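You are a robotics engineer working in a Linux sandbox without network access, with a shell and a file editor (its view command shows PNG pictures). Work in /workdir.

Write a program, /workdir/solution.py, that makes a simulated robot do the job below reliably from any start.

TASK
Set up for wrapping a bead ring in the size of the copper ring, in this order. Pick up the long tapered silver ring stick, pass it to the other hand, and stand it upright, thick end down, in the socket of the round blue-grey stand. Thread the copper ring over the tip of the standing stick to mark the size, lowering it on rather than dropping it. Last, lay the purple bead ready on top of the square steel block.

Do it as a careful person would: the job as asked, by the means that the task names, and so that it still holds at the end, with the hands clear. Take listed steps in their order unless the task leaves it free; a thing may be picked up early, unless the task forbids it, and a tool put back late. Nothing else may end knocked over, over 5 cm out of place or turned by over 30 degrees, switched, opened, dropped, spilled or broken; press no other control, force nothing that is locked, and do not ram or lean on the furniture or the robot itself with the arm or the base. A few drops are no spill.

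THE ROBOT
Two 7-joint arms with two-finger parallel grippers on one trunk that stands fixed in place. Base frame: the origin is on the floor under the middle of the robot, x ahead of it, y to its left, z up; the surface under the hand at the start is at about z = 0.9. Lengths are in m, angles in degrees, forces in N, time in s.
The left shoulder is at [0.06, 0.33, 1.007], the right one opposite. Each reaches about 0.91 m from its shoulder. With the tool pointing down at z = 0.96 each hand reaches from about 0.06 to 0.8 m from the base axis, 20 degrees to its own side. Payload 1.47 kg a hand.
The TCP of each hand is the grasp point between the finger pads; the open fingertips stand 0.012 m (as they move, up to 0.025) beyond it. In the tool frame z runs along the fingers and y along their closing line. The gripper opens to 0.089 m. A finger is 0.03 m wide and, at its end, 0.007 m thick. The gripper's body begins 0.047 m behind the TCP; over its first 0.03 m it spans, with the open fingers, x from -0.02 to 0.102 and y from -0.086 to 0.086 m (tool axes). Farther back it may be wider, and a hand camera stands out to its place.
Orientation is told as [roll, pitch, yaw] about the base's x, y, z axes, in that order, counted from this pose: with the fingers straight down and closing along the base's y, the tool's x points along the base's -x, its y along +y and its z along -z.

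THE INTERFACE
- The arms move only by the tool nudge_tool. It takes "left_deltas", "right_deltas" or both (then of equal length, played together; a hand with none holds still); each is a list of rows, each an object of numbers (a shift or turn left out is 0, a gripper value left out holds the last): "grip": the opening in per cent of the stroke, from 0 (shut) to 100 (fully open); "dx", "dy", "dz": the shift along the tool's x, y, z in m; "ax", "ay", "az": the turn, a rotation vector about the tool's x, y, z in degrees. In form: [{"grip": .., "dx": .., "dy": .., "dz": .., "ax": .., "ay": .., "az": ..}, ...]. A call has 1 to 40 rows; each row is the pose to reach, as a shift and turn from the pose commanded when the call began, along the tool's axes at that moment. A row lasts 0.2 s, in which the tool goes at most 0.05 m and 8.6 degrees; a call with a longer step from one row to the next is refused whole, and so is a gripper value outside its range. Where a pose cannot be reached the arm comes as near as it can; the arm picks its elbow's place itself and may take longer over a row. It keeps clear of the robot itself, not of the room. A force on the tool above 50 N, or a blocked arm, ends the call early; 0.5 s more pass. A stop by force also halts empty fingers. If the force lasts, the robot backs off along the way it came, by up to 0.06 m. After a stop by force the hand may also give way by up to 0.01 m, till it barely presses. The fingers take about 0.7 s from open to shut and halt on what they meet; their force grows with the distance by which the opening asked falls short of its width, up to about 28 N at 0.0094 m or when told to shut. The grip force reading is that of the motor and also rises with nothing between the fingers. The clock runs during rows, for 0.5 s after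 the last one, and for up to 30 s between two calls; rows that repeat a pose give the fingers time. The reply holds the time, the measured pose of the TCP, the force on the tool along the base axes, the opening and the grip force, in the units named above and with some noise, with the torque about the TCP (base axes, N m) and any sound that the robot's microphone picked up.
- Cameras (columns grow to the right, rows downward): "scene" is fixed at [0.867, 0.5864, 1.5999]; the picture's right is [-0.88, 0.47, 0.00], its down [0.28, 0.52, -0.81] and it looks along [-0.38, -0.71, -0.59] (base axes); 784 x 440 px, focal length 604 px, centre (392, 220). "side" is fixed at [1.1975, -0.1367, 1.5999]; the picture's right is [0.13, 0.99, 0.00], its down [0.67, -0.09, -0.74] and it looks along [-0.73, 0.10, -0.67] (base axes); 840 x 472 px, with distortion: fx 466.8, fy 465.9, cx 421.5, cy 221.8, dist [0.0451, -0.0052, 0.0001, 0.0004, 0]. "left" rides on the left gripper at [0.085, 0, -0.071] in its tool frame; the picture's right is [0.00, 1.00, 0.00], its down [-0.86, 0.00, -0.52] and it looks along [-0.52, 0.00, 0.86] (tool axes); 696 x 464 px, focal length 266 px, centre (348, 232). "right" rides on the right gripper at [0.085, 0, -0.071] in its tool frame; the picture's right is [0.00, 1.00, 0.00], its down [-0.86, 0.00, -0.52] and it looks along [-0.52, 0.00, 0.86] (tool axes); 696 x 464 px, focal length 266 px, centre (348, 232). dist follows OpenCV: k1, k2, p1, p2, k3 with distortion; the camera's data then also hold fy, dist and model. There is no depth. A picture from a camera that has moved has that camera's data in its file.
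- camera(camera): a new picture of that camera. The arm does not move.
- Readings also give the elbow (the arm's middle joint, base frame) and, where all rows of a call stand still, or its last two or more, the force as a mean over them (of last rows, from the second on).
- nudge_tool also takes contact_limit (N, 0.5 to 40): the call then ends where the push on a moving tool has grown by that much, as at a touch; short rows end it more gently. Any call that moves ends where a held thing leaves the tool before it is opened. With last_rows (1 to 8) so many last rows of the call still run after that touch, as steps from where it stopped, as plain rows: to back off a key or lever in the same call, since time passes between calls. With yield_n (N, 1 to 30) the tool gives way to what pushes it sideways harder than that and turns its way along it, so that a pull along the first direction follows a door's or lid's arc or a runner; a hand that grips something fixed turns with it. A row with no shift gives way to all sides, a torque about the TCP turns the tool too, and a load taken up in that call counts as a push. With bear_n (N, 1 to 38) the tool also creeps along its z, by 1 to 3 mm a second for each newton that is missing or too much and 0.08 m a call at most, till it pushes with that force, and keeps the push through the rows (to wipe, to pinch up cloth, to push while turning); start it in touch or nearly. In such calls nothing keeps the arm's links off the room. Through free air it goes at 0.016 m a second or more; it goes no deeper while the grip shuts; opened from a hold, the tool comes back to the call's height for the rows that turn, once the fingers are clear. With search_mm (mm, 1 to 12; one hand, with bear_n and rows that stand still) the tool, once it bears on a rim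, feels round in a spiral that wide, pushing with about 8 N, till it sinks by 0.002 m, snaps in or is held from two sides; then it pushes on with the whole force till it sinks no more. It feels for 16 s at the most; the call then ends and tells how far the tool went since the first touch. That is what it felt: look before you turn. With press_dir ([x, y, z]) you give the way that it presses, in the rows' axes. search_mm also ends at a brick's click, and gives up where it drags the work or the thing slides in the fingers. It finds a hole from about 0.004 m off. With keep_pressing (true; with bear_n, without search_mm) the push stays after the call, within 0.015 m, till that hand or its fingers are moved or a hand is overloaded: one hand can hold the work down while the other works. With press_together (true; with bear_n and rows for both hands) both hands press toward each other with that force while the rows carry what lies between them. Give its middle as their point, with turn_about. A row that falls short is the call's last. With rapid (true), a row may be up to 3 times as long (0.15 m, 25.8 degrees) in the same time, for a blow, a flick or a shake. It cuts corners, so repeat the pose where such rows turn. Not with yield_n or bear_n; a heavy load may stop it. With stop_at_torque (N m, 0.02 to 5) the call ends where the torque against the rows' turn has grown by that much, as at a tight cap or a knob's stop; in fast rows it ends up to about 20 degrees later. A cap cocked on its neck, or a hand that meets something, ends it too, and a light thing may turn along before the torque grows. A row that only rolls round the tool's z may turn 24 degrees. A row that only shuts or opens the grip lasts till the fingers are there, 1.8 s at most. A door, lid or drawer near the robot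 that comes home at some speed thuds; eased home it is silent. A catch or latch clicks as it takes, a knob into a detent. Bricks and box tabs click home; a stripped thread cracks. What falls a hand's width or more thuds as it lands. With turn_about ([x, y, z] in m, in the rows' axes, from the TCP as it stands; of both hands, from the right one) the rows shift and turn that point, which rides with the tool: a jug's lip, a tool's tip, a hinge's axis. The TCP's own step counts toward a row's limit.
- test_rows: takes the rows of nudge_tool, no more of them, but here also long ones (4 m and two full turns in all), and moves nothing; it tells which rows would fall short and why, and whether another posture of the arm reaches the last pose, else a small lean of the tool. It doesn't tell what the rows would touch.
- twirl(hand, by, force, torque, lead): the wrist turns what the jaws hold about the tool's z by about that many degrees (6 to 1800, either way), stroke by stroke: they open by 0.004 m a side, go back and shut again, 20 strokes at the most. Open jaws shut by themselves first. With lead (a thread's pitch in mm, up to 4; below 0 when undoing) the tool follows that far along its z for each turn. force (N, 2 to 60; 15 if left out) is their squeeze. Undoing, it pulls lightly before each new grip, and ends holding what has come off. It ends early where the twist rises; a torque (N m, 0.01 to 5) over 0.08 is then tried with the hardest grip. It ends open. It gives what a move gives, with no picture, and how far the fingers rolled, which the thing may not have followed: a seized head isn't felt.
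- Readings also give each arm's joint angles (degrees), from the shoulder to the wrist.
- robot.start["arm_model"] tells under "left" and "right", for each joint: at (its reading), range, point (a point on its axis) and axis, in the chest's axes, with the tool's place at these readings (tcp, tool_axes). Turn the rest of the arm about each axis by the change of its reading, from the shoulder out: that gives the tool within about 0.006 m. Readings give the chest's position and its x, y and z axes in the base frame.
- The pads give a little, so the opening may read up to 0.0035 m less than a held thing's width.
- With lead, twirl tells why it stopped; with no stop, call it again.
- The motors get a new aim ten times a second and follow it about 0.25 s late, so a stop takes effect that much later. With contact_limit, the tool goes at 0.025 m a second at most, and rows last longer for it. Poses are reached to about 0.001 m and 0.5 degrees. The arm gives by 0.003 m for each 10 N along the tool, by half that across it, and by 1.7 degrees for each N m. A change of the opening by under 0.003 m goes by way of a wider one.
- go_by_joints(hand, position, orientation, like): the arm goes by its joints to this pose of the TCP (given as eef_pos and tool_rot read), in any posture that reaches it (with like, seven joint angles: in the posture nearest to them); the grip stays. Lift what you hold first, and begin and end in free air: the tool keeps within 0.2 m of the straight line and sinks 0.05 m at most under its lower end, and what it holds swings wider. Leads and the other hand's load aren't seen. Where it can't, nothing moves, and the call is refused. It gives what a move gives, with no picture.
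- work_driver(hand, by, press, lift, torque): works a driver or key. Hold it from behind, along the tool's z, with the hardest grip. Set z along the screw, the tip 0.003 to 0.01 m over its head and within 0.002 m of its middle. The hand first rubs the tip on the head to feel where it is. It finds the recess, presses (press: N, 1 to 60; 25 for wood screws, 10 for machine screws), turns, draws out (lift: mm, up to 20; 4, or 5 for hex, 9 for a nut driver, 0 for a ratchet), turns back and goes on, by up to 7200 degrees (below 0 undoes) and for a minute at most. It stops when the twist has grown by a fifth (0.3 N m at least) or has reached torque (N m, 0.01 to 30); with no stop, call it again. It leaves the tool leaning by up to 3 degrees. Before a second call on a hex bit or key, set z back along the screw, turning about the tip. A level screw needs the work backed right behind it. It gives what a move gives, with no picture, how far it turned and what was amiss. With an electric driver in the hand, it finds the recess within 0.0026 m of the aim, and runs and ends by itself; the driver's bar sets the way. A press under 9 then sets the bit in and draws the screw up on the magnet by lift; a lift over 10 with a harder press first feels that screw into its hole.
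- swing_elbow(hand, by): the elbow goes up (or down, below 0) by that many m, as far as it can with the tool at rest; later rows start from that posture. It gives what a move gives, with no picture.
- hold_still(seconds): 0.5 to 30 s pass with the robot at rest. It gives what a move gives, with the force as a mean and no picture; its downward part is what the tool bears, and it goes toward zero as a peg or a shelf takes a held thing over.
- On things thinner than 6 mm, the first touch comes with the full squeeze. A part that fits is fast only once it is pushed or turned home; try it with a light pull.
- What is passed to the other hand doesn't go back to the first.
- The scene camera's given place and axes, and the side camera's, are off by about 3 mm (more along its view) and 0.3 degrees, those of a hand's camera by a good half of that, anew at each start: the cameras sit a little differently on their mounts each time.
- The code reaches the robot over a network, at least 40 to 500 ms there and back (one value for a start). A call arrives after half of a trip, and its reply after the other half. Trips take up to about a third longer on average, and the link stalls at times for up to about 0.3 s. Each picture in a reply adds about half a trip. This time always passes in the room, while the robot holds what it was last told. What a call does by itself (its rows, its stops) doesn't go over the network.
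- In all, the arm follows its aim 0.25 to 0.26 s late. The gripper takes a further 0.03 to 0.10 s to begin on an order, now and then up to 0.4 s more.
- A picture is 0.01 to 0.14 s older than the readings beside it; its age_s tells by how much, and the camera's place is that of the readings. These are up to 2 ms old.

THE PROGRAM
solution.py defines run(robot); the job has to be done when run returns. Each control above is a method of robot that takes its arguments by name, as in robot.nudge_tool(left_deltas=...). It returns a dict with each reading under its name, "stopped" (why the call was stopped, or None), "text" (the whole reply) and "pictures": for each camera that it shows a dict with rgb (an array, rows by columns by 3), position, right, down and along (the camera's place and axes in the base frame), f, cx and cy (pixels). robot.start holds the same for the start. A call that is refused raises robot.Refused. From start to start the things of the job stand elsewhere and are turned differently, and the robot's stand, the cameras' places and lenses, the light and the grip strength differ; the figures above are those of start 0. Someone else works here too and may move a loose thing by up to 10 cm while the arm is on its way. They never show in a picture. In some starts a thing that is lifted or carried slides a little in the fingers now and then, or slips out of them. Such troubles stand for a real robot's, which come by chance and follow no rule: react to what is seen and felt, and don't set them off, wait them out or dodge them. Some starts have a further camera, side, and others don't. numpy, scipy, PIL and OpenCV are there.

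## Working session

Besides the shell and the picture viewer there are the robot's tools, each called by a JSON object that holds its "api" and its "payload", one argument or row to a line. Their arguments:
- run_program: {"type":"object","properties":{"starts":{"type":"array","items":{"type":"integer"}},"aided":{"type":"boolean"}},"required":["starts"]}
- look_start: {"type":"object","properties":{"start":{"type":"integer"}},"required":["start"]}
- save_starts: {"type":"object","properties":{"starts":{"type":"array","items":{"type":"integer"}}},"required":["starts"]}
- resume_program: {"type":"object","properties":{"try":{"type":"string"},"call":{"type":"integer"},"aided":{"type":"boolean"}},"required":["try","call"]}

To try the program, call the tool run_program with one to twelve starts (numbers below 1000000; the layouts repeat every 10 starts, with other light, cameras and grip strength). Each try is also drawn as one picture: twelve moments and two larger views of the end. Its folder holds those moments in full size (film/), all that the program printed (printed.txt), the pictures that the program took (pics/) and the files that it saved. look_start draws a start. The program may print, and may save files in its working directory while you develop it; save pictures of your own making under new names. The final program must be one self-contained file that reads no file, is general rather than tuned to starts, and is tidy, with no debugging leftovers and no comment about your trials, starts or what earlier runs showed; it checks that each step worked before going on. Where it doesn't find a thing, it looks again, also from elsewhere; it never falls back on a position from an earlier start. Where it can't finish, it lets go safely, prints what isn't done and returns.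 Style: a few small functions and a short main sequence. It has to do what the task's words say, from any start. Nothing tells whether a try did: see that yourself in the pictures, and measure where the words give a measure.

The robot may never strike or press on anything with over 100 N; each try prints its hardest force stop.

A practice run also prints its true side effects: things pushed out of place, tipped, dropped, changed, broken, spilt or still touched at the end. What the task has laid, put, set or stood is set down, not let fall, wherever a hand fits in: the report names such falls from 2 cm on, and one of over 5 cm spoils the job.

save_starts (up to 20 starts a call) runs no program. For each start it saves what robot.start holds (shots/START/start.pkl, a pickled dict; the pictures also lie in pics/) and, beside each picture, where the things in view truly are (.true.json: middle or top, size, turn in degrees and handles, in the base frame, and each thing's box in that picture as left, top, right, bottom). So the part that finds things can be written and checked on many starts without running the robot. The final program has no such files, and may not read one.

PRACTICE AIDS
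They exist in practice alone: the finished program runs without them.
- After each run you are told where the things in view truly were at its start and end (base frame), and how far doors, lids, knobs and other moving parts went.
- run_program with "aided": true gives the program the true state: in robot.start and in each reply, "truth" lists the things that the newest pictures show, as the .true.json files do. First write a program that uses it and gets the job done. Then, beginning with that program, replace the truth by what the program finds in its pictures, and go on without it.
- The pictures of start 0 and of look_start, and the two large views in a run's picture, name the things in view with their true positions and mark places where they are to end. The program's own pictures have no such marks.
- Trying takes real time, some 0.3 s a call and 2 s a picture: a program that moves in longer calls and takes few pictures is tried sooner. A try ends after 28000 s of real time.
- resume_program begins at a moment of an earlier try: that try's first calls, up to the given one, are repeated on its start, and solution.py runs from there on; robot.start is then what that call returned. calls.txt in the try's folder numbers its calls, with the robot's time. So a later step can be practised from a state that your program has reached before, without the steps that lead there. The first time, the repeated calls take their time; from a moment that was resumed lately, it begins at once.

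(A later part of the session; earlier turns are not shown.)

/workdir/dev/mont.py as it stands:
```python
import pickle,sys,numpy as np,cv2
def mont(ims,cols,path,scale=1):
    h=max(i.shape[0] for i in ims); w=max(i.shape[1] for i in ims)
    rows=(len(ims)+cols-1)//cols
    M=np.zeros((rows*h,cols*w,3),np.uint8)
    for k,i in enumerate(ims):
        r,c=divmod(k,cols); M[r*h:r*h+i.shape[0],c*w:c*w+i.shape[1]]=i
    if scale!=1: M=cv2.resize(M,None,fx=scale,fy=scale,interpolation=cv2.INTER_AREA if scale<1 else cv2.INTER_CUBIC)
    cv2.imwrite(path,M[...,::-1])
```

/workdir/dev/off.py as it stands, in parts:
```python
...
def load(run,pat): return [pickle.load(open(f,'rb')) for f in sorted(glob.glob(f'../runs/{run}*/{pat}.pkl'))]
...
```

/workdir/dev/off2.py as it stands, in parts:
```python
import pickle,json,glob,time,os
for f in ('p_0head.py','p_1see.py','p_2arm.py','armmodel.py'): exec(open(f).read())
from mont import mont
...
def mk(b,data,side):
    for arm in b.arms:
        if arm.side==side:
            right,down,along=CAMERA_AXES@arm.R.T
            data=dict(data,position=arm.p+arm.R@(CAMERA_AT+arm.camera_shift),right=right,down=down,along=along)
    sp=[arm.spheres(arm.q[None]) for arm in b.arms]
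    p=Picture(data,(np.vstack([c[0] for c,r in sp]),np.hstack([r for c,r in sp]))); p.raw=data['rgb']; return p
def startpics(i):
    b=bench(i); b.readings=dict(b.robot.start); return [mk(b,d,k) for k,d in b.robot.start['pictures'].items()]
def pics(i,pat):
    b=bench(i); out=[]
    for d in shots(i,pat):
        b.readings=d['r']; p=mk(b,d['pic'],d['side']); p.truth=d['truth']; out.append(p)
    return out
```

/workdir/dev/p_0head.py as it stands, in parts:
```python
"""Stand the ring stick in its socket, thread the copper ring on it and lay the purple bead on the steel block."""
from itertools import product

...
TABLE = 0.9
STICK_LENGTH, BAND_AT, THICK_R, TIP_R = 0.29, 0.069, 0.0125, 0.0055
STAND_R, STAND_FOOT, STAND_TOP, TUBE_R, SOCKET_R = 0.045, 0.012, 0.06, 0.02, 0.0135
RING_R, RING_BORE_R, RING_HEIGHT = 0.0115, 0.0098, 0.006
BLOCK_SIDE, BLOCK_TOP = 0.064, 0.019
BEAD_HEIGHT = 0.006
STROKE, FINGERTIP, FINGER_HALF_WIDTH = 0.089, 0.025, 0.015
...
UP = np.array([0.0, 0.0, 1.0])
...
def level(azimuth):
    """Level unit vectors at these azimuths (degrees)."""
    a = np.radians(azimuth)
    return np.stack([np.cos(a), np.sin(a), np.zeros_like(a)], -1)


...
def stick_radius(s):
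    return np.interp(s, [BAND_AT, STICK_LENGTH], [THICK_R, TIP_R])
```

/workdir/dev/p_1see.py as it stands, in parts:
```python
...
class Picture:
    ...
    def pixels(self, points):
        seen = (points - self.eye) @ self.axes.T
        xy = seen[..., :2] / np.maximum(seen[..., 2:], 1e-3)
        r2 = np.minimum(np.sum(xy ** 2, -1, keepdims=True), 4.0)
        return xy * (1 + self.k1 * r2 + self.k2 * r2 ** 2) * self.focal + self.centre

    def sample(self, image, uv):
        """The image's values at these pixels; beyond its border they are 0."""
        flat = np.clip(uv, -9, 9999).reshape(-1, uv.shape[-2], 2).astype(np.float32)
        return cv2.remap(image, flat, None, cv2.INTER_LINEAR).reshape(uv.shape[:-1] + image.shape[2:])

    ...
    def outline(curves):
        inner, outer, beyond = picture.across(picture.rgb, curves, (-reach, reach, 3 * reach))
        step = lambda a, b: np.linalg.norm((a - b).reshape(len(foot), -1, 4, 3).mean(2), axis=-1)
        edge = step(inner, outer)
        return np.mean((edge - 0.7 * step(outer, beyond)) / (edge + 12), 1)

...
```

View /workdir/dev/a.png

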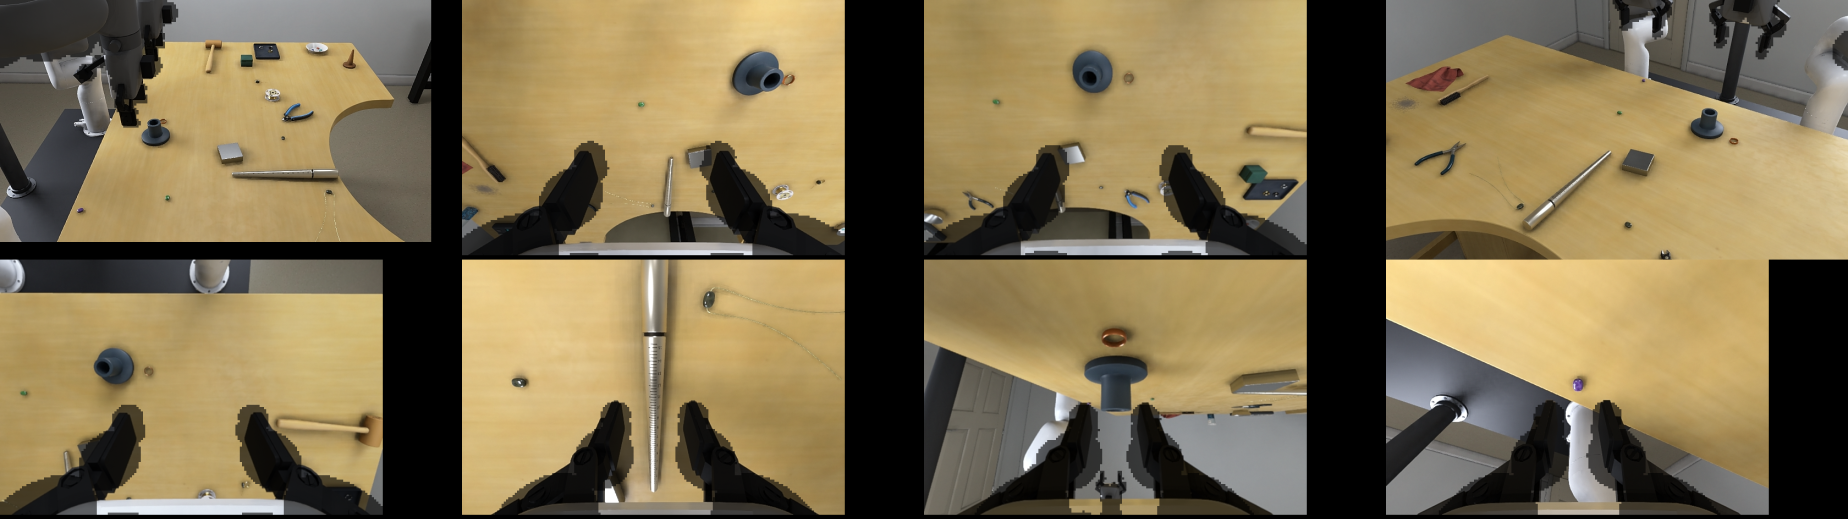

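View /workdir/dev/b.png

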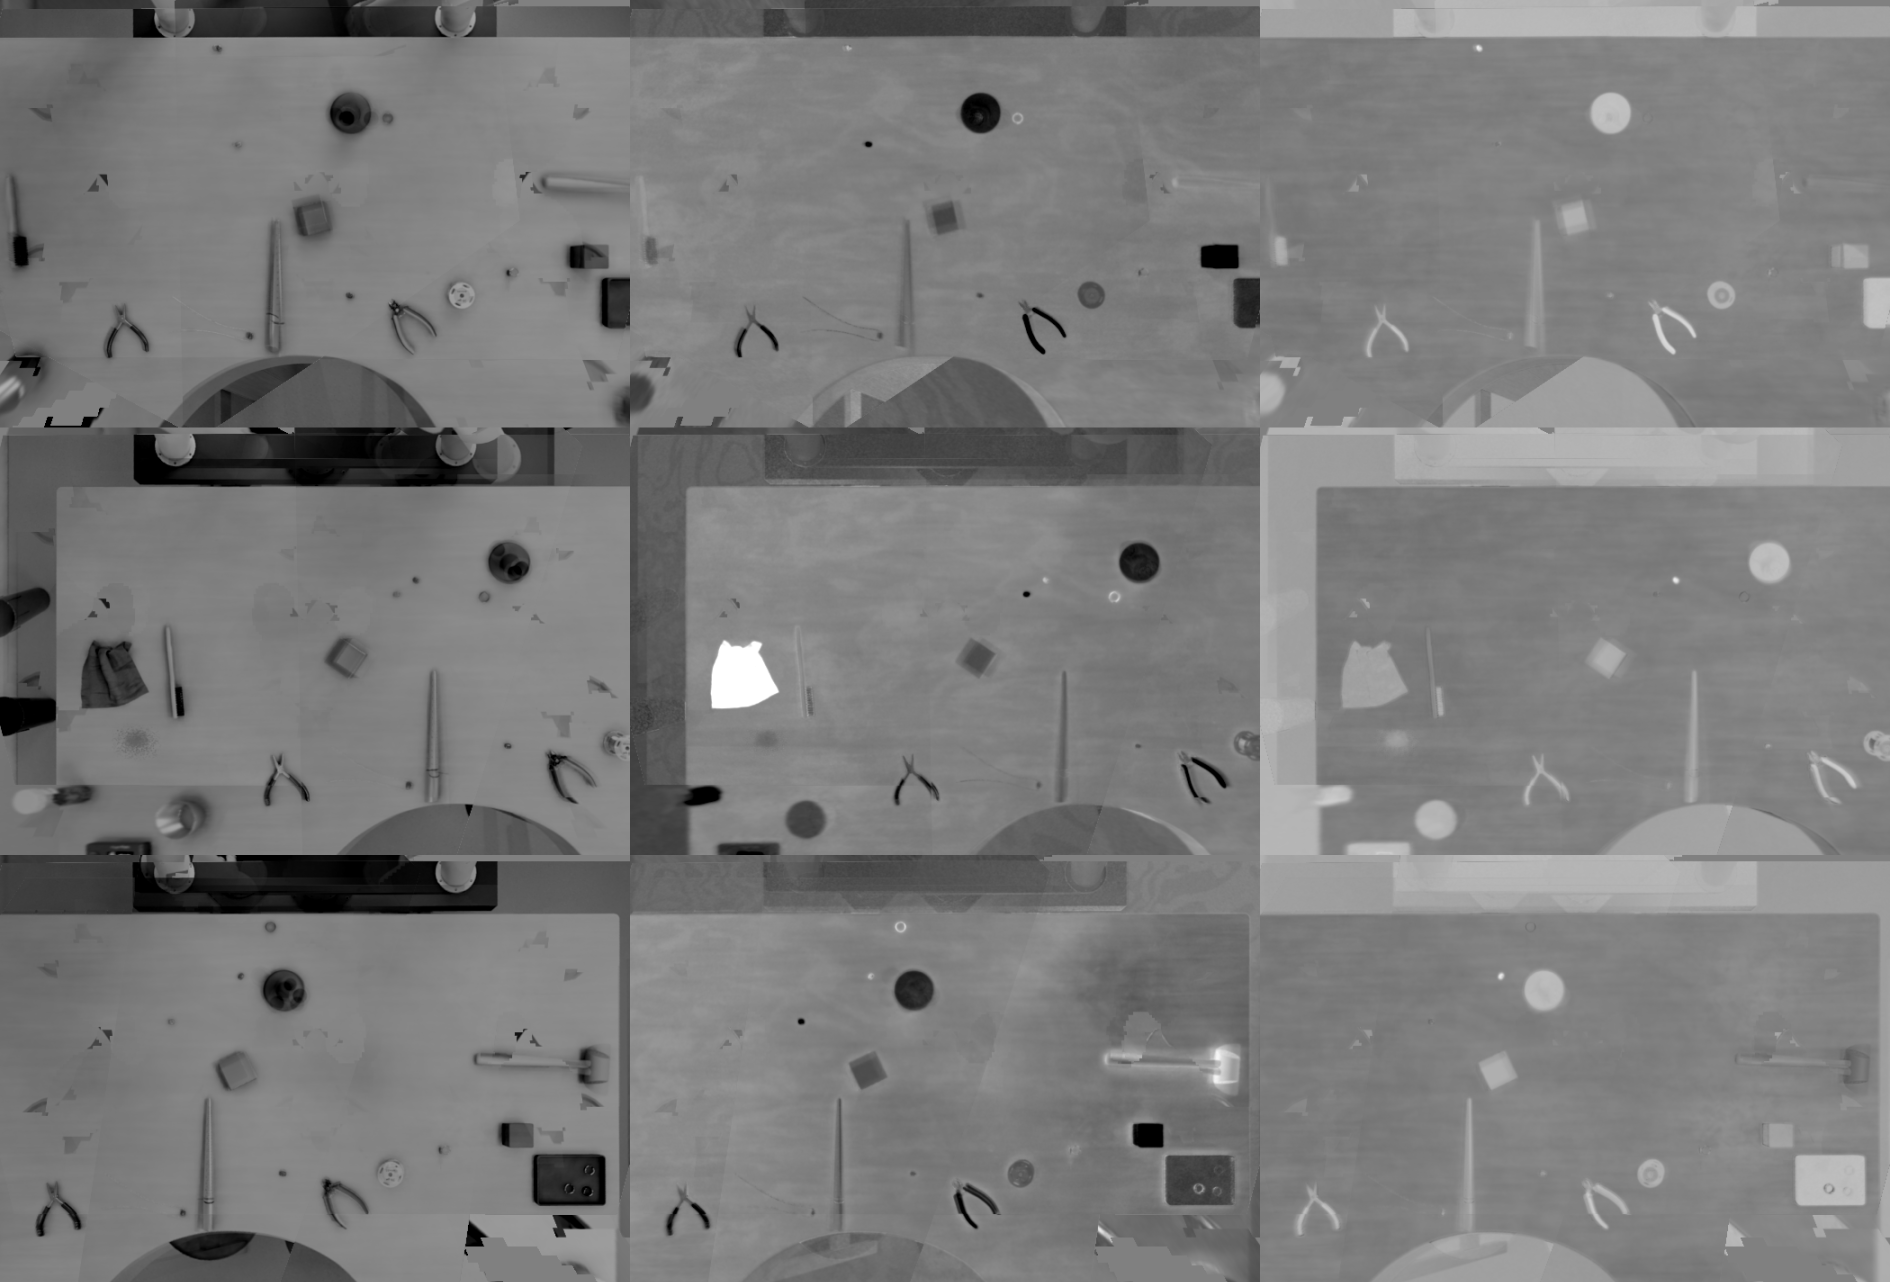

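```bash
cd /workdir/dev; cat > p_1top.py <<'E'
# ---------------------------------------------------------------- things on the table

@dataclass
class Thing:
    """How a thing looks from above."""
    name: str
    outline: object    # distance from its edge (below 0 inside) at places u, v along and across it
    radius: float      # of a circle round it
    height: float      # at which the outline is seen
    colour: object     # from how much lighter, redder and bluer than the table a spot is, how like the thing
    grain: float       # its finest detail
    turns: range       # the ways it may lie, in degrees
    least: float       # the poorest match that counts


STICK = Thing("stick", lambda u, v: np.maximum(np.abs(v) - 0.75 * stick_radius(u + STICK_LENGTH / 2),
                                               np.abs(u) - STICK_LENGTH / 2),
              STICK_LENGTH / 2, 0.012, lambda light, red, blue: np.minimum(blue, 0.4) / 0.4, 0.004, range(0, 360, 3), 0.5)
STAND = Thing("stand", lambda u, v: np.hypot(u, v) - STAND_R, STAND_R, STAND_FOOT,
              lambda light, red, blue: np.clip(np.minimum(blue / 0.6, np.minimum(-red / 0.25, -light / 0.4)), 0, 1),
              0.004, range(1), 0.5)
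RING = Thing("ring", lambda u, v: np.abs(np.hypot(u, v) - RING_R + 0.001) - 0.002, RING_R, RING_HEIGHT / 2,
             lambda light, red, blue: np.clip(red, -0.1, 0.4) / 0.2, 0.0015, range(1), 0.5)
BEAD = Thing("bead", lambda u, v: (np.hypot(u / BEAD_LENGTH, v / BEAD_WIDTH) - 0.5) * BEAD_WIDTH, BEAD_LENGTH / 2, BEAD_HEIGHT / 2,
             lambda light, red, blue: np.clip((blue + red - 0.5) / 0.6, 0, 1), 0.002, range(0, 180, 30), 0.5)
BLOCK = Thing("block", lambda u, v: np.maximum(np.abs(u), np.abs(v)) - BLOCK_SIDE / 2, 0.71 * BLOCK_SIDE, BLOCK_TOP,
              lambda light, red, blue: np.clip(np.minimum(blue / 0.4, 3 + red / 0.12), 0, 1), 0.003, range(0, 90, 10), 0.5)


def top_view(pictures, centre, reach, step):
    """Points of a level grid, the tint seen there (sharper pictures count for more), and whether any picture shows them."""
    x, y = (np.arange(-count, count + 1) * step for count in np.broadcast_to(np.ceil(np.divide(reach, step)), 2))
    grid = centre + np.dstack(np.meshgrid(x, y, 0.0, indexing="ij"))
    tint, total = 0.0, 1e-9
    for picture in pictures:
        uv, rays = picture.pixels(grid), picture.eye - grid
        weight = picture.sample(picture.free, uv) * (picture.focal[0] / 700 * rays[..., 2] / np.sum(rays ** 2, -1)) ** 4
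        tint, total = tint + weight[..., None] * picture.sample(picture.tint, uv), total + weight
    return grid, np.float32(tint / total[..., None]), np.float32(total > 1e-3)


def matches(thing, pictures, centre, reach, step, turns):
    """Points round the centre, how well the thing's outline fits the colours at each, and its best turn there."""
    margin = 4 * thing.grain
    border = int((thing.radius + margin) / step) + 1
    grid, tint, seen = top_view(pictures, centre + thing.height * UP, np.add(reach, border * step), step)
    like = thing.colour(*np.moveaxis(tint, -1, 0))
    x, y = np.mgrid[-border:border + 1, -border:border + 1] * step
    scores = []
    for c, s, _ in level(np.array(turns, float)):
        distance = thing.outline(c * x + s * y, c * y - s * x)
        window = (np.abs(distance) < margin) / np.sum(np.abs(distance) < margin)
        shape = np.clip(0.5 - distance / thing.grain, 0, 1)
        total = lambda image, kernel: cv2.matchTemplate(image * seen, np.float32(kernel * window), cv2.TM_CCORR)
        share = np.maximum(total(seen, 1), 0.1)
        a, b, aa, bb, ab = (total(*pair) / share for pair in
                            ((like, 1), (seen, shape), (like ** 2, 1), (seen, shape ** 2), (like, shape)))
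        scores.append((ab - a * b) / np.sqrt((np.abs(aa - a * a) + 0.02) * (np.abs(bb - b * b) + 0.001)) * np.minimum(1, share / 0.6))
    return grid[border:-border, border:-border] - thing.height * UP, np.max(scores, 0), np.array(turns)[np.argmax(scores, 0)]


def candidates(thing, pictures, centre, reach, count=3):
    """The likeliest places of a thing round a centre, as (quality, place, turn), the best first."""
    places, scores, turns = matches(thing, pictures, centre, reach, thing.grain, thing.turns)
    found = []
    for _ in range(count):
        best = np.unravel_index(np.argmax(scores), scores.shape)
        scores[np.linalg.norm(places - places[best], axis=-1) < thing.radius] = -1
        near = turns[best] + thing.turns.step * np.linspace(-1, 1, 9 if len(thing.turns) > 1 else 1)
        fine = matches(thing, pictures, places[best], 3 * thing.grain, thing.grain / 4, near)
        best = np.unravel_index(np.argmax(fine[1]), fine[1].shape)
        found.append((float(fine[1][best]), fine[0][best], float(fine[2][best])))
    return sorted(found, key=lambda candidate: -candidate[0])

E
sed -i 's/^from itertools import product/from dataclasses import dataclass\nfrom itertools import product/; s/^BEAD_HEIGHT = 0.006/BEAD_LENGTH, BEAD_WIDTH, BEAD_HEIGHT = 0.015, 0.011, 0.006/; s/^BLOCK_SIDE, BLOCK_TOP = 0.064/BLOCK_SIDE, BLOCK_TOP = 0.062/' p_0head.py
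sed -i "s/'p_1see.py','p_2arm.py'/'p_1see.py','p_1top.py','p_2arm.py'/" off2.py
python3 - <<'E'
s=open('off2.py').read()
s=s.replace("p.raw=data['rgb']; return p","p.raw=data['rgb']\n    if side in('left','right'): p.free[-42:]=0\n    p.free=cv2.erode(p.free,np.ones((9,9))); return p")
s+='''
NAMES={'stick':'ring stick','stand':'ring stick stand','ring':'copper ring','bead':'amethyst bead','block':'steel bench block'}
def truth(i):
    d={}
    for k in range(i%10,40,10):
      for f in glob.glob(f'../shots/{k}/pics/*.true.json'):
        j=json.load(open(f)); j=j if isinstance(j,list) else j.get('things',j)
        for t in j:
            if 'centre' in t: d[t['name']]=t
    return d
def err(thing,c,tr):
    t=tr[NAMES[thing.name]]; yaw=180 if thing is STICK else t['yaw']; per={'stick':360,'bead':180,'block':90}.get(thing.name)
    return f"{c[0]:.2f} ({(c[1][0]-t['centre'][0])*1e3:.1f},{(c[1][1]-t['centre'][1])*1e3:.1f}"+(f",{(c[2]-yaw+per/2)%per-per/2:.0f}d)" if per else ")")
'''
open('off2.py','w').write(s)
E
cat > v3.py <<'E'
exec(open('off2.py').read())
import sys
things=[t for t in (STICK,STAND,RING,BEAD,BLOCK) if len(sys.argv)<2 or t.name in sys.argv[1:]]
for thing in things:
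  print(thing.name)
  for i in range(10,24):
    ps=startpics(i)+pics(i,'survey'); tr=truth(i); t=time.time()
    cs=candidates(thing,ps,np.array([.55,0,TABLE]),(.42,.65)); dt=time.time()-t
    line=f"{i} {dt:.1f}s {err(thing,cs[0],tr)} next {cs[1][0]:.2f} {cs[1][1][:2].round(2)}"
    for p in pics(i,thing.name+'*'):
        c2=candidates(thing,[p],cs[0][1],.12,2); line+=f" | {err(thing,c2[0],tr)} {c2[1][0]:.2f}"
    print(line)
E
python3 v3.py
```

```text
stick
10 3.5s 0.80 (-7.0,-1.0,-1d) next 0.51 [ 0.92 -0.47] | 0.84 (-1.0,1.0,0d) 0.44 | 0.82 (-4.0,0.0,0d) 0.24
11 4.0s 0.80 (-5.0,-0.0,0d) next 0.53 [ 0.94 -0.61] | 0.77 (12.0,-0.0,0d) 0.30 | 0.80 (20.0,-0.0,0d) 0.65
12 3.4s 0.82 (-1.0,2.0,2d) next 0.52 [ 0.85 -0.45] | 0.83 (1.0,-0.0,0d) 0.29 | 0.85 (3.0,-0.0,0d) 0.25
13 3.3s 0.80 (-7.0,0.0,-1d) next 0.52 [0.64 0.27] | 0.78 (19.0,-1.0,-1d) 0.73 | 0.82 (20.0,-1.0,0d) 0.69
14 3.4s 0.77 (-13.0,0.0,1d) next 0.49 [ 0.64 -0.14] | 0.77 (19.0,0.0,0d) 0.64 | 0.79 (-13.0,0.0,0d) 0.17
15 3.3s 0.81 (0.0,3.0,1d) next 0.52 [ 0.85 -0.45] | 0.84 (-1.0,-0.0,0d) 0.24 | 0.85 (4.0,-0.0,-1d) 0.31
16 3.3s 0.82 (-1.0,1.0,0d) next 0.51 [ 0.6  -0.08] | 0.76 (22.0,-0.0,0d) 0.33 | 0.85 (2.0,-0.0,0d) 0.25
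17 3.2s 0.80 (-9.0,-0.0,-1d) next 0.53 [ 0.64 -0.24] | 0.83 (0.0,1.0,0d) 0.28 | 0.82 (20.0,-0.0,0d) 0.66
18 3.2s 0.84 (-4.0,1.0,0d) next 0.53 [ 0.6  -0.09] | 0.83 (5.0,-2.0,-1d) 0.17 | 0.86 (4.0,-1.0,-1d) 0.25
19 3.3s 0.78 (-5.0,2.0,1d) next 0.51 [ 0.64 -0.24] | 0.82 (0.0,-0.0,0d) 0.19 | 0.82 (19.0,-0.0,0d) 0.19
20 3.3s 0.82 (0.0,1.0,0d) next 0.54 [ 0.9  -0.46] | 0.84 (0.0,-0.0,0d) 0.29 | 0.85 (2.0,-0.0,0d) 0.24
21 3.3s 0.81 (1.0,-0.0,-1d) next 0.57 [ 0.98 -0.61] | 0.81 (3.0,-0.0,0d) 0.29 | 0.80 (16.0,-0.0,-1d) 0.23
22 3.4s 0.78 (-4.0,0.0,0d) next 0.44 [ 0.18 -0.65] | 0.85 (-1.0,0.0,0d) 0.30 | 0.86 (7.0,0.0,-1d) 0.28
23 3.3s 0.83 (-6.0,1.0,0d) next 0.52 [0.64 0.26] | 0.80 (-1.0,0.0,-1d) 0.32 | 0.81 (12.0,-1.0,0d) 0.68
stand
10 0.3s 0.93 (-1.0,-1.0) next 0.48 [0.58 0.  ] | 0.91 (0.0,1.0) 0.15
11 0.3s 0.91 (-1.0,0.0) next 0.41 [0.8  0.59] | 0.89 (0.0,0.0) 0.17
12 0.3s 0.93 (-1.0,-1.0) next 0.44 [0.66 0.6 ] | 0.92 (0.0,1.0) 0.16
13 0.3s 0.92 (-2.0,1.0) next 0.63 [ 0.97 -0.3 ] | 0.91 (0.0,0.0) 0.15
14 0.3s 0.90 (-1.0,1.0) next 0.46 [ 0.53 -0.04] | 0.89 (-1.0,0.0) 0.38
15 0.3s 0.92 (0.0,-1.0) next 0.47 [0.62 0.12] | 0.93 (0.0,0.0) 0.13
16 0.3s 0.93 (0.0,0.0) next 0.61 [ 0.93 -0.65] | 0.93 (0.0,0.0) 0.10
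17 0.3s 0.92 (-1.0,0.0) next 0.41 [ 0.91 -0.56] | 0.89 (-1.0,0.0) 0.18
18 0.3s 0.93 (-1.0,0.0) next 0.49 [ 0.49 -0.22] | 0.89 (0.0,0.0) 0.17
19 0.3s 0.91 (-1.0,0.0) next 0.43 [ 0.51 -0.06] | 0.92 (0.0,0.0) 0.45
20 0.3s 0.92 (-1.0,1.0) next 0.55 [ 0.92 -0.64] | 0.90 (0.0,0.0) 0.15
21 0.3s 0.90 (-1.0,0.0) next 0.42 [0.81 0.6 ] | 0.92 (-1.0,1.0) 0.16
22 0.3s 0.92 (0.0,1.0) next 0.65 [ 0.93 -0.66] | 0.90 (-1.0,0.0) 0.15
23 0.3s 0.89 (0.0,1.0) next 0.64 [ 0.97 -0.3 ] | 0.91 (1.0,0.0) 0.15
ring
10 1.0s 0.71 (0.1,-1.1) next 0.26 [0.81 0.2 ] | 0.80 (0.1,0.4) 0.26 | 0.74 (0.1,-0.4) 0.20
11 1.0s 0.80 (0.0,-0.3) next 0.35 [0.55 0.61] | 0.87 (0.4,0.1) 0.19 | 0.72 (0.0,0.5) 0.18
12 1.0s 0.81 (0.0,-0.7) next 0.25 [ 0.84 -0.43] | 0.83 (0.0,0.0) 0.24 | 0.71 (0.0,0.8) 0.19
13 1.0s 0.68 (-1.6,0.4) next 0.33 [ 0.59 -0.42] | 0.78 (-0.1,-0.7) 0.22 | 0.73 (0.3,0.0) 0.19
14 1.0s 0.77 (0.1,0.8) next 0.30 [ 0.89 -0.48] | 0.85 (-0.2,-0.4) 0.19 | 0.71 (0.5,0.0) 0.17
15 1.0s 0.66 (0.1,-0.4) next 0.27 [ 0.83 -0.42] | 0.86 (0.1,-0.4) 0.20 | 0.75 (-0.2,-1.1) 0.19
16 1.0s 0.59 (0.8,-1.1) next 0.26 [0.81 0.2 ] | 0.87 (0.0,0.7) 0.19 | 0.72 (-0.4,0.4) 0.19
17 1.0s 0.80 (-0.4,-0.8) next 0.61 [0.84 0.56] | 0.81 (-0.4,-0.4) 0.23 | 0.77 (-0.7,-0.4) 0.29
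18 1.0s 0.64 (-0.5,0.4) next 0.29 [0.81 0.2 ] | 0.84 (0.6,-0.4) 0.20 | 0.74 (-0.1,1.5) 0.20
19 1.0s 0.75 (0.1,-0.1) next 0.30 [0.55 0.61] | 0.83 (-0.2,-0.1) 0.18 | 0.74 (-0.2,-0.5) 0.19
20 1.0s 0.74 (0.1,0.0) next 0.31 [0.5  0.52] | 0.84 (0.1,0.0) 0.24 | 0.74 (-0.2,0.0) 0.18
21 1.0s 0.59 (0.4,-1.0) next 0.41 [0.84 0.57] | 0.87 (-0.7,0.1) 0.20 | 0.72 (0.8,0.9) 0.18
22 1.0s 0.75 (0.8,0.7) next 0.25 [0.81 0.2 ] | 0.86 (0.0,-0.4) 0.19 | 0.70 (0.0,0.0) 0.19
23 1.1s 0.69 (1.4,1.1) next 0.32 [ 0.68 -0.39] | 0.80 (-0.1,0.0) 0.20 | 0.74 (-0.1,-0.4) 0.19
bead
10 0.8s 0.70 (0.0,-1.5,24d) next 0.68 [ 0.21 -0.22] | 0.88 (0.0,0.0,8d) 0.88 | 0.85 (-0.5,-0.5,1d) 0.80
11 0.8s 0.83 (1.0,-0.5,-4d) next 0.77 [ 0.42 -0.38] | 0.87 (0.0,-0.5,4d) 0.83 | 0.87 (-0.5,0.0,4d) 0.81
12 0.8s 0.80 (-1.5,0.0,2d) next 0.77 [ 0.27 -0.24] | 0.83 (-0.5,0.0,-5d) 0.80 | 0.81 (0.5,0.0,-5d) 0.74
13 0.7s 0.74 (-0.5,0.0,4d) next 0.49 [ 0.58 -0.42] | 0.86 (0.5,0.0,4d) 0.81 | 0.77 (0.5,0.5,4d) 0.62
14 0.8s 0.68 (0.0,-0.5,18d) next 0.66 [0.49 0.03] | 0.85 (-0.5,-0.5,4d) 0.77 | 0.88 (0.0,-1.0,-4d) 0.83
15 0.8s 0.76 (0.5,-1.0,16d) next 0.70 [ 0.2  -0.15] | 0.84 (0.0,-0.5,0d) 0.78 | 0.88 (-0.5,-1.0,-7d) 0.88
16 0.8s 0.73 (0.0,-1.0,-6d) next 0.72 [0.26 0.05] | 0.82 (0.0,0.5,2d) 0.76 | 0.86 (-0.5,0.0,2d) 0.80
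17 0.8s 0.72 (-0.5,-0.5,4d) next 0.68 [ 0.37 -0.17] | 0.90 (0.0,-0.5,-4d) 0.82 | 0.88 (0.0,-0.5,-4d) 0.88
18 0.8s 0.76 (0.5,1.0,-4d) next 0.69 [ 0.21 -0.16] | 0.90 (0.0,0.0,-4d) 0.87 | 0.85 (0.0,0.5,-11d) 0.79
19 0.8s 0.76 (0.0,-0.5,-5d) next 0.72 [ 0.44 -0.44] | 0.89 (0.0,-0.5,2d) 0.79 | 0.89 (0.0,-0.5,2d) 0.80
20 0.7s 0.81 (-1.0,0.0,1d) next 0.79 [ 0.2  -0.21] | 0.89 (0.0,0.0,1d) 0.86 | 0.88 (-0.5,-0.5,1d) 0.83
21 0.8s 0.65 (-1.0,0.5,-4d) next 0.62 [ 0.42 -0.38] | 0.81 (0.0,0.5,-4d) 0.79 | 0.85 (0.0,0.0,4d) 0.81
22 0.8s 0.74 (-1.0,0.0,2d) next 0.73 [ 0.27 -0.24] | 0.81 (0.0,0.0,-5d) 0.79 | 0.78 (0.0,0.0,-5d) 0.71
23 0.9s 0.71 (0.0,0.5,11d) next 0.50 [ 0.59 -0.42] | 0.86 (0.0,0.0,4d) 0.81 | 0.76 (0.5,1.0,4d) 0.62
block
10 0.8s 0.90 (-0.7,-0.3,-0d) next 0.67 [0.75 0.32] | 0.93 (0.0,0.5,-0d) 0.35
11 0.8s 0.87 (-1.2,-1.0,-1d) next 0.70 [0.8  0.17] | 0.92 (-0.5,-0.3,2d) 0.29
12 0.9s 0.89 (1.0,-0.8,-0d) next 0.65 [0.75 0.32] | 0.91 (-0.5,0.0,-0d) 0.24
13 0.8s 0.90 (-1.2,1.5,2d) next 0.56 [ 0.97 -0.29] | 0.91 (-0.5,-0.7,-1d) 0.21
14 0.8s 0.90 (-0.8,-0.5,-1d) next 0.71 [0.8  0.27] | 0.92 (0.0,-0.5,-1d) 0.61
15 0.8s 0.90 (0.0,1.3,0d) next 0.68 [0.75 0.32] | 0.90 (0.8,-0.3,0d) 0.29
16 0.8s 0.91 (0.0,1.2,0d) next 0.66 [0.75 0.32] | 0.90 (-0.7,0.5,0d) 0.25
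17 0.8s 0.91 (-0.2,-0.0,0d) next 0.69 [0.8  0.17] | 0.93 (-0.2,0.7,0d) 0.42
18 0.8s 0.92 (0.0,1.0,0d) next 0.71 [0.75 0.32] | 0.92 (0.0,0.3,0d) 0.24
19 0.8s 0.91 (-0.5,1.0,-1d) next 0.70 [0.8  0.17] | 0.91 (0.3,0.3,-1d) 0.56
20 1.0s 0.91 (0.8,-0.3,-0d) next 0.66 [0.75 0.32] | 0.92 (0.0,0.5,-0d) 0.34
21 1.2s 0.86 (1.8,-0.3,-1d) next 0.69 [0.8  0.17] | 0.93 (1.0,-0.3,2d) 0.32
22 1.2s 0.88 (-1.2,-0.8,-0d) next 0.65 [0.75 0.32] | 0.90 (-0.5,0.8,-0d) 0.28
23 0.8s 0.91 (-2.0,0.8,-1d) next 0.54 [ 0.97 -0.29] | 0.92 (0.3,0.8,-1d) 0.21
```

```bash
cd /workdir/dev; ls ../runs/007_start0/*.pkl | xargs -n1 basename | tr '\n' ' '; cat > v4.py <<'E'
exec(open('off2.py').read())
ims=[]
for n in ('*left_ringup','*left_tip','*right_tip','*right_seat','*left_left','*right_stood'):
    d=pickle.load(open(glob.glob(f'../runs/007_start0/{n}.pkl')[0],'rb')); ims.append(d['pic']['rgb'])
mont(ims,3,'a.png',.9)
E
python3 v4.py
```

```text
s01_left_stood.pkl s02_right_stood.pkl s03_left_ringhover.pkl s04_left_ringlow.pkl s05_left_ringdown.pkl s06_left_ringshut.pkl s07_left_ringup.pkl s08_left_tip.pkl s09_right_tip.pkl s10_left_on.pkl s11_right_on.pkl s12_left_seat.pkl s13_right_seat.pkl s14_left_left.pkl s15_right_beadhover.pkl s16_right_beaddown.pkl s17_right_beadup.pkl s18_right_blockhover.pkl s19_right_laid.pkl 
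```

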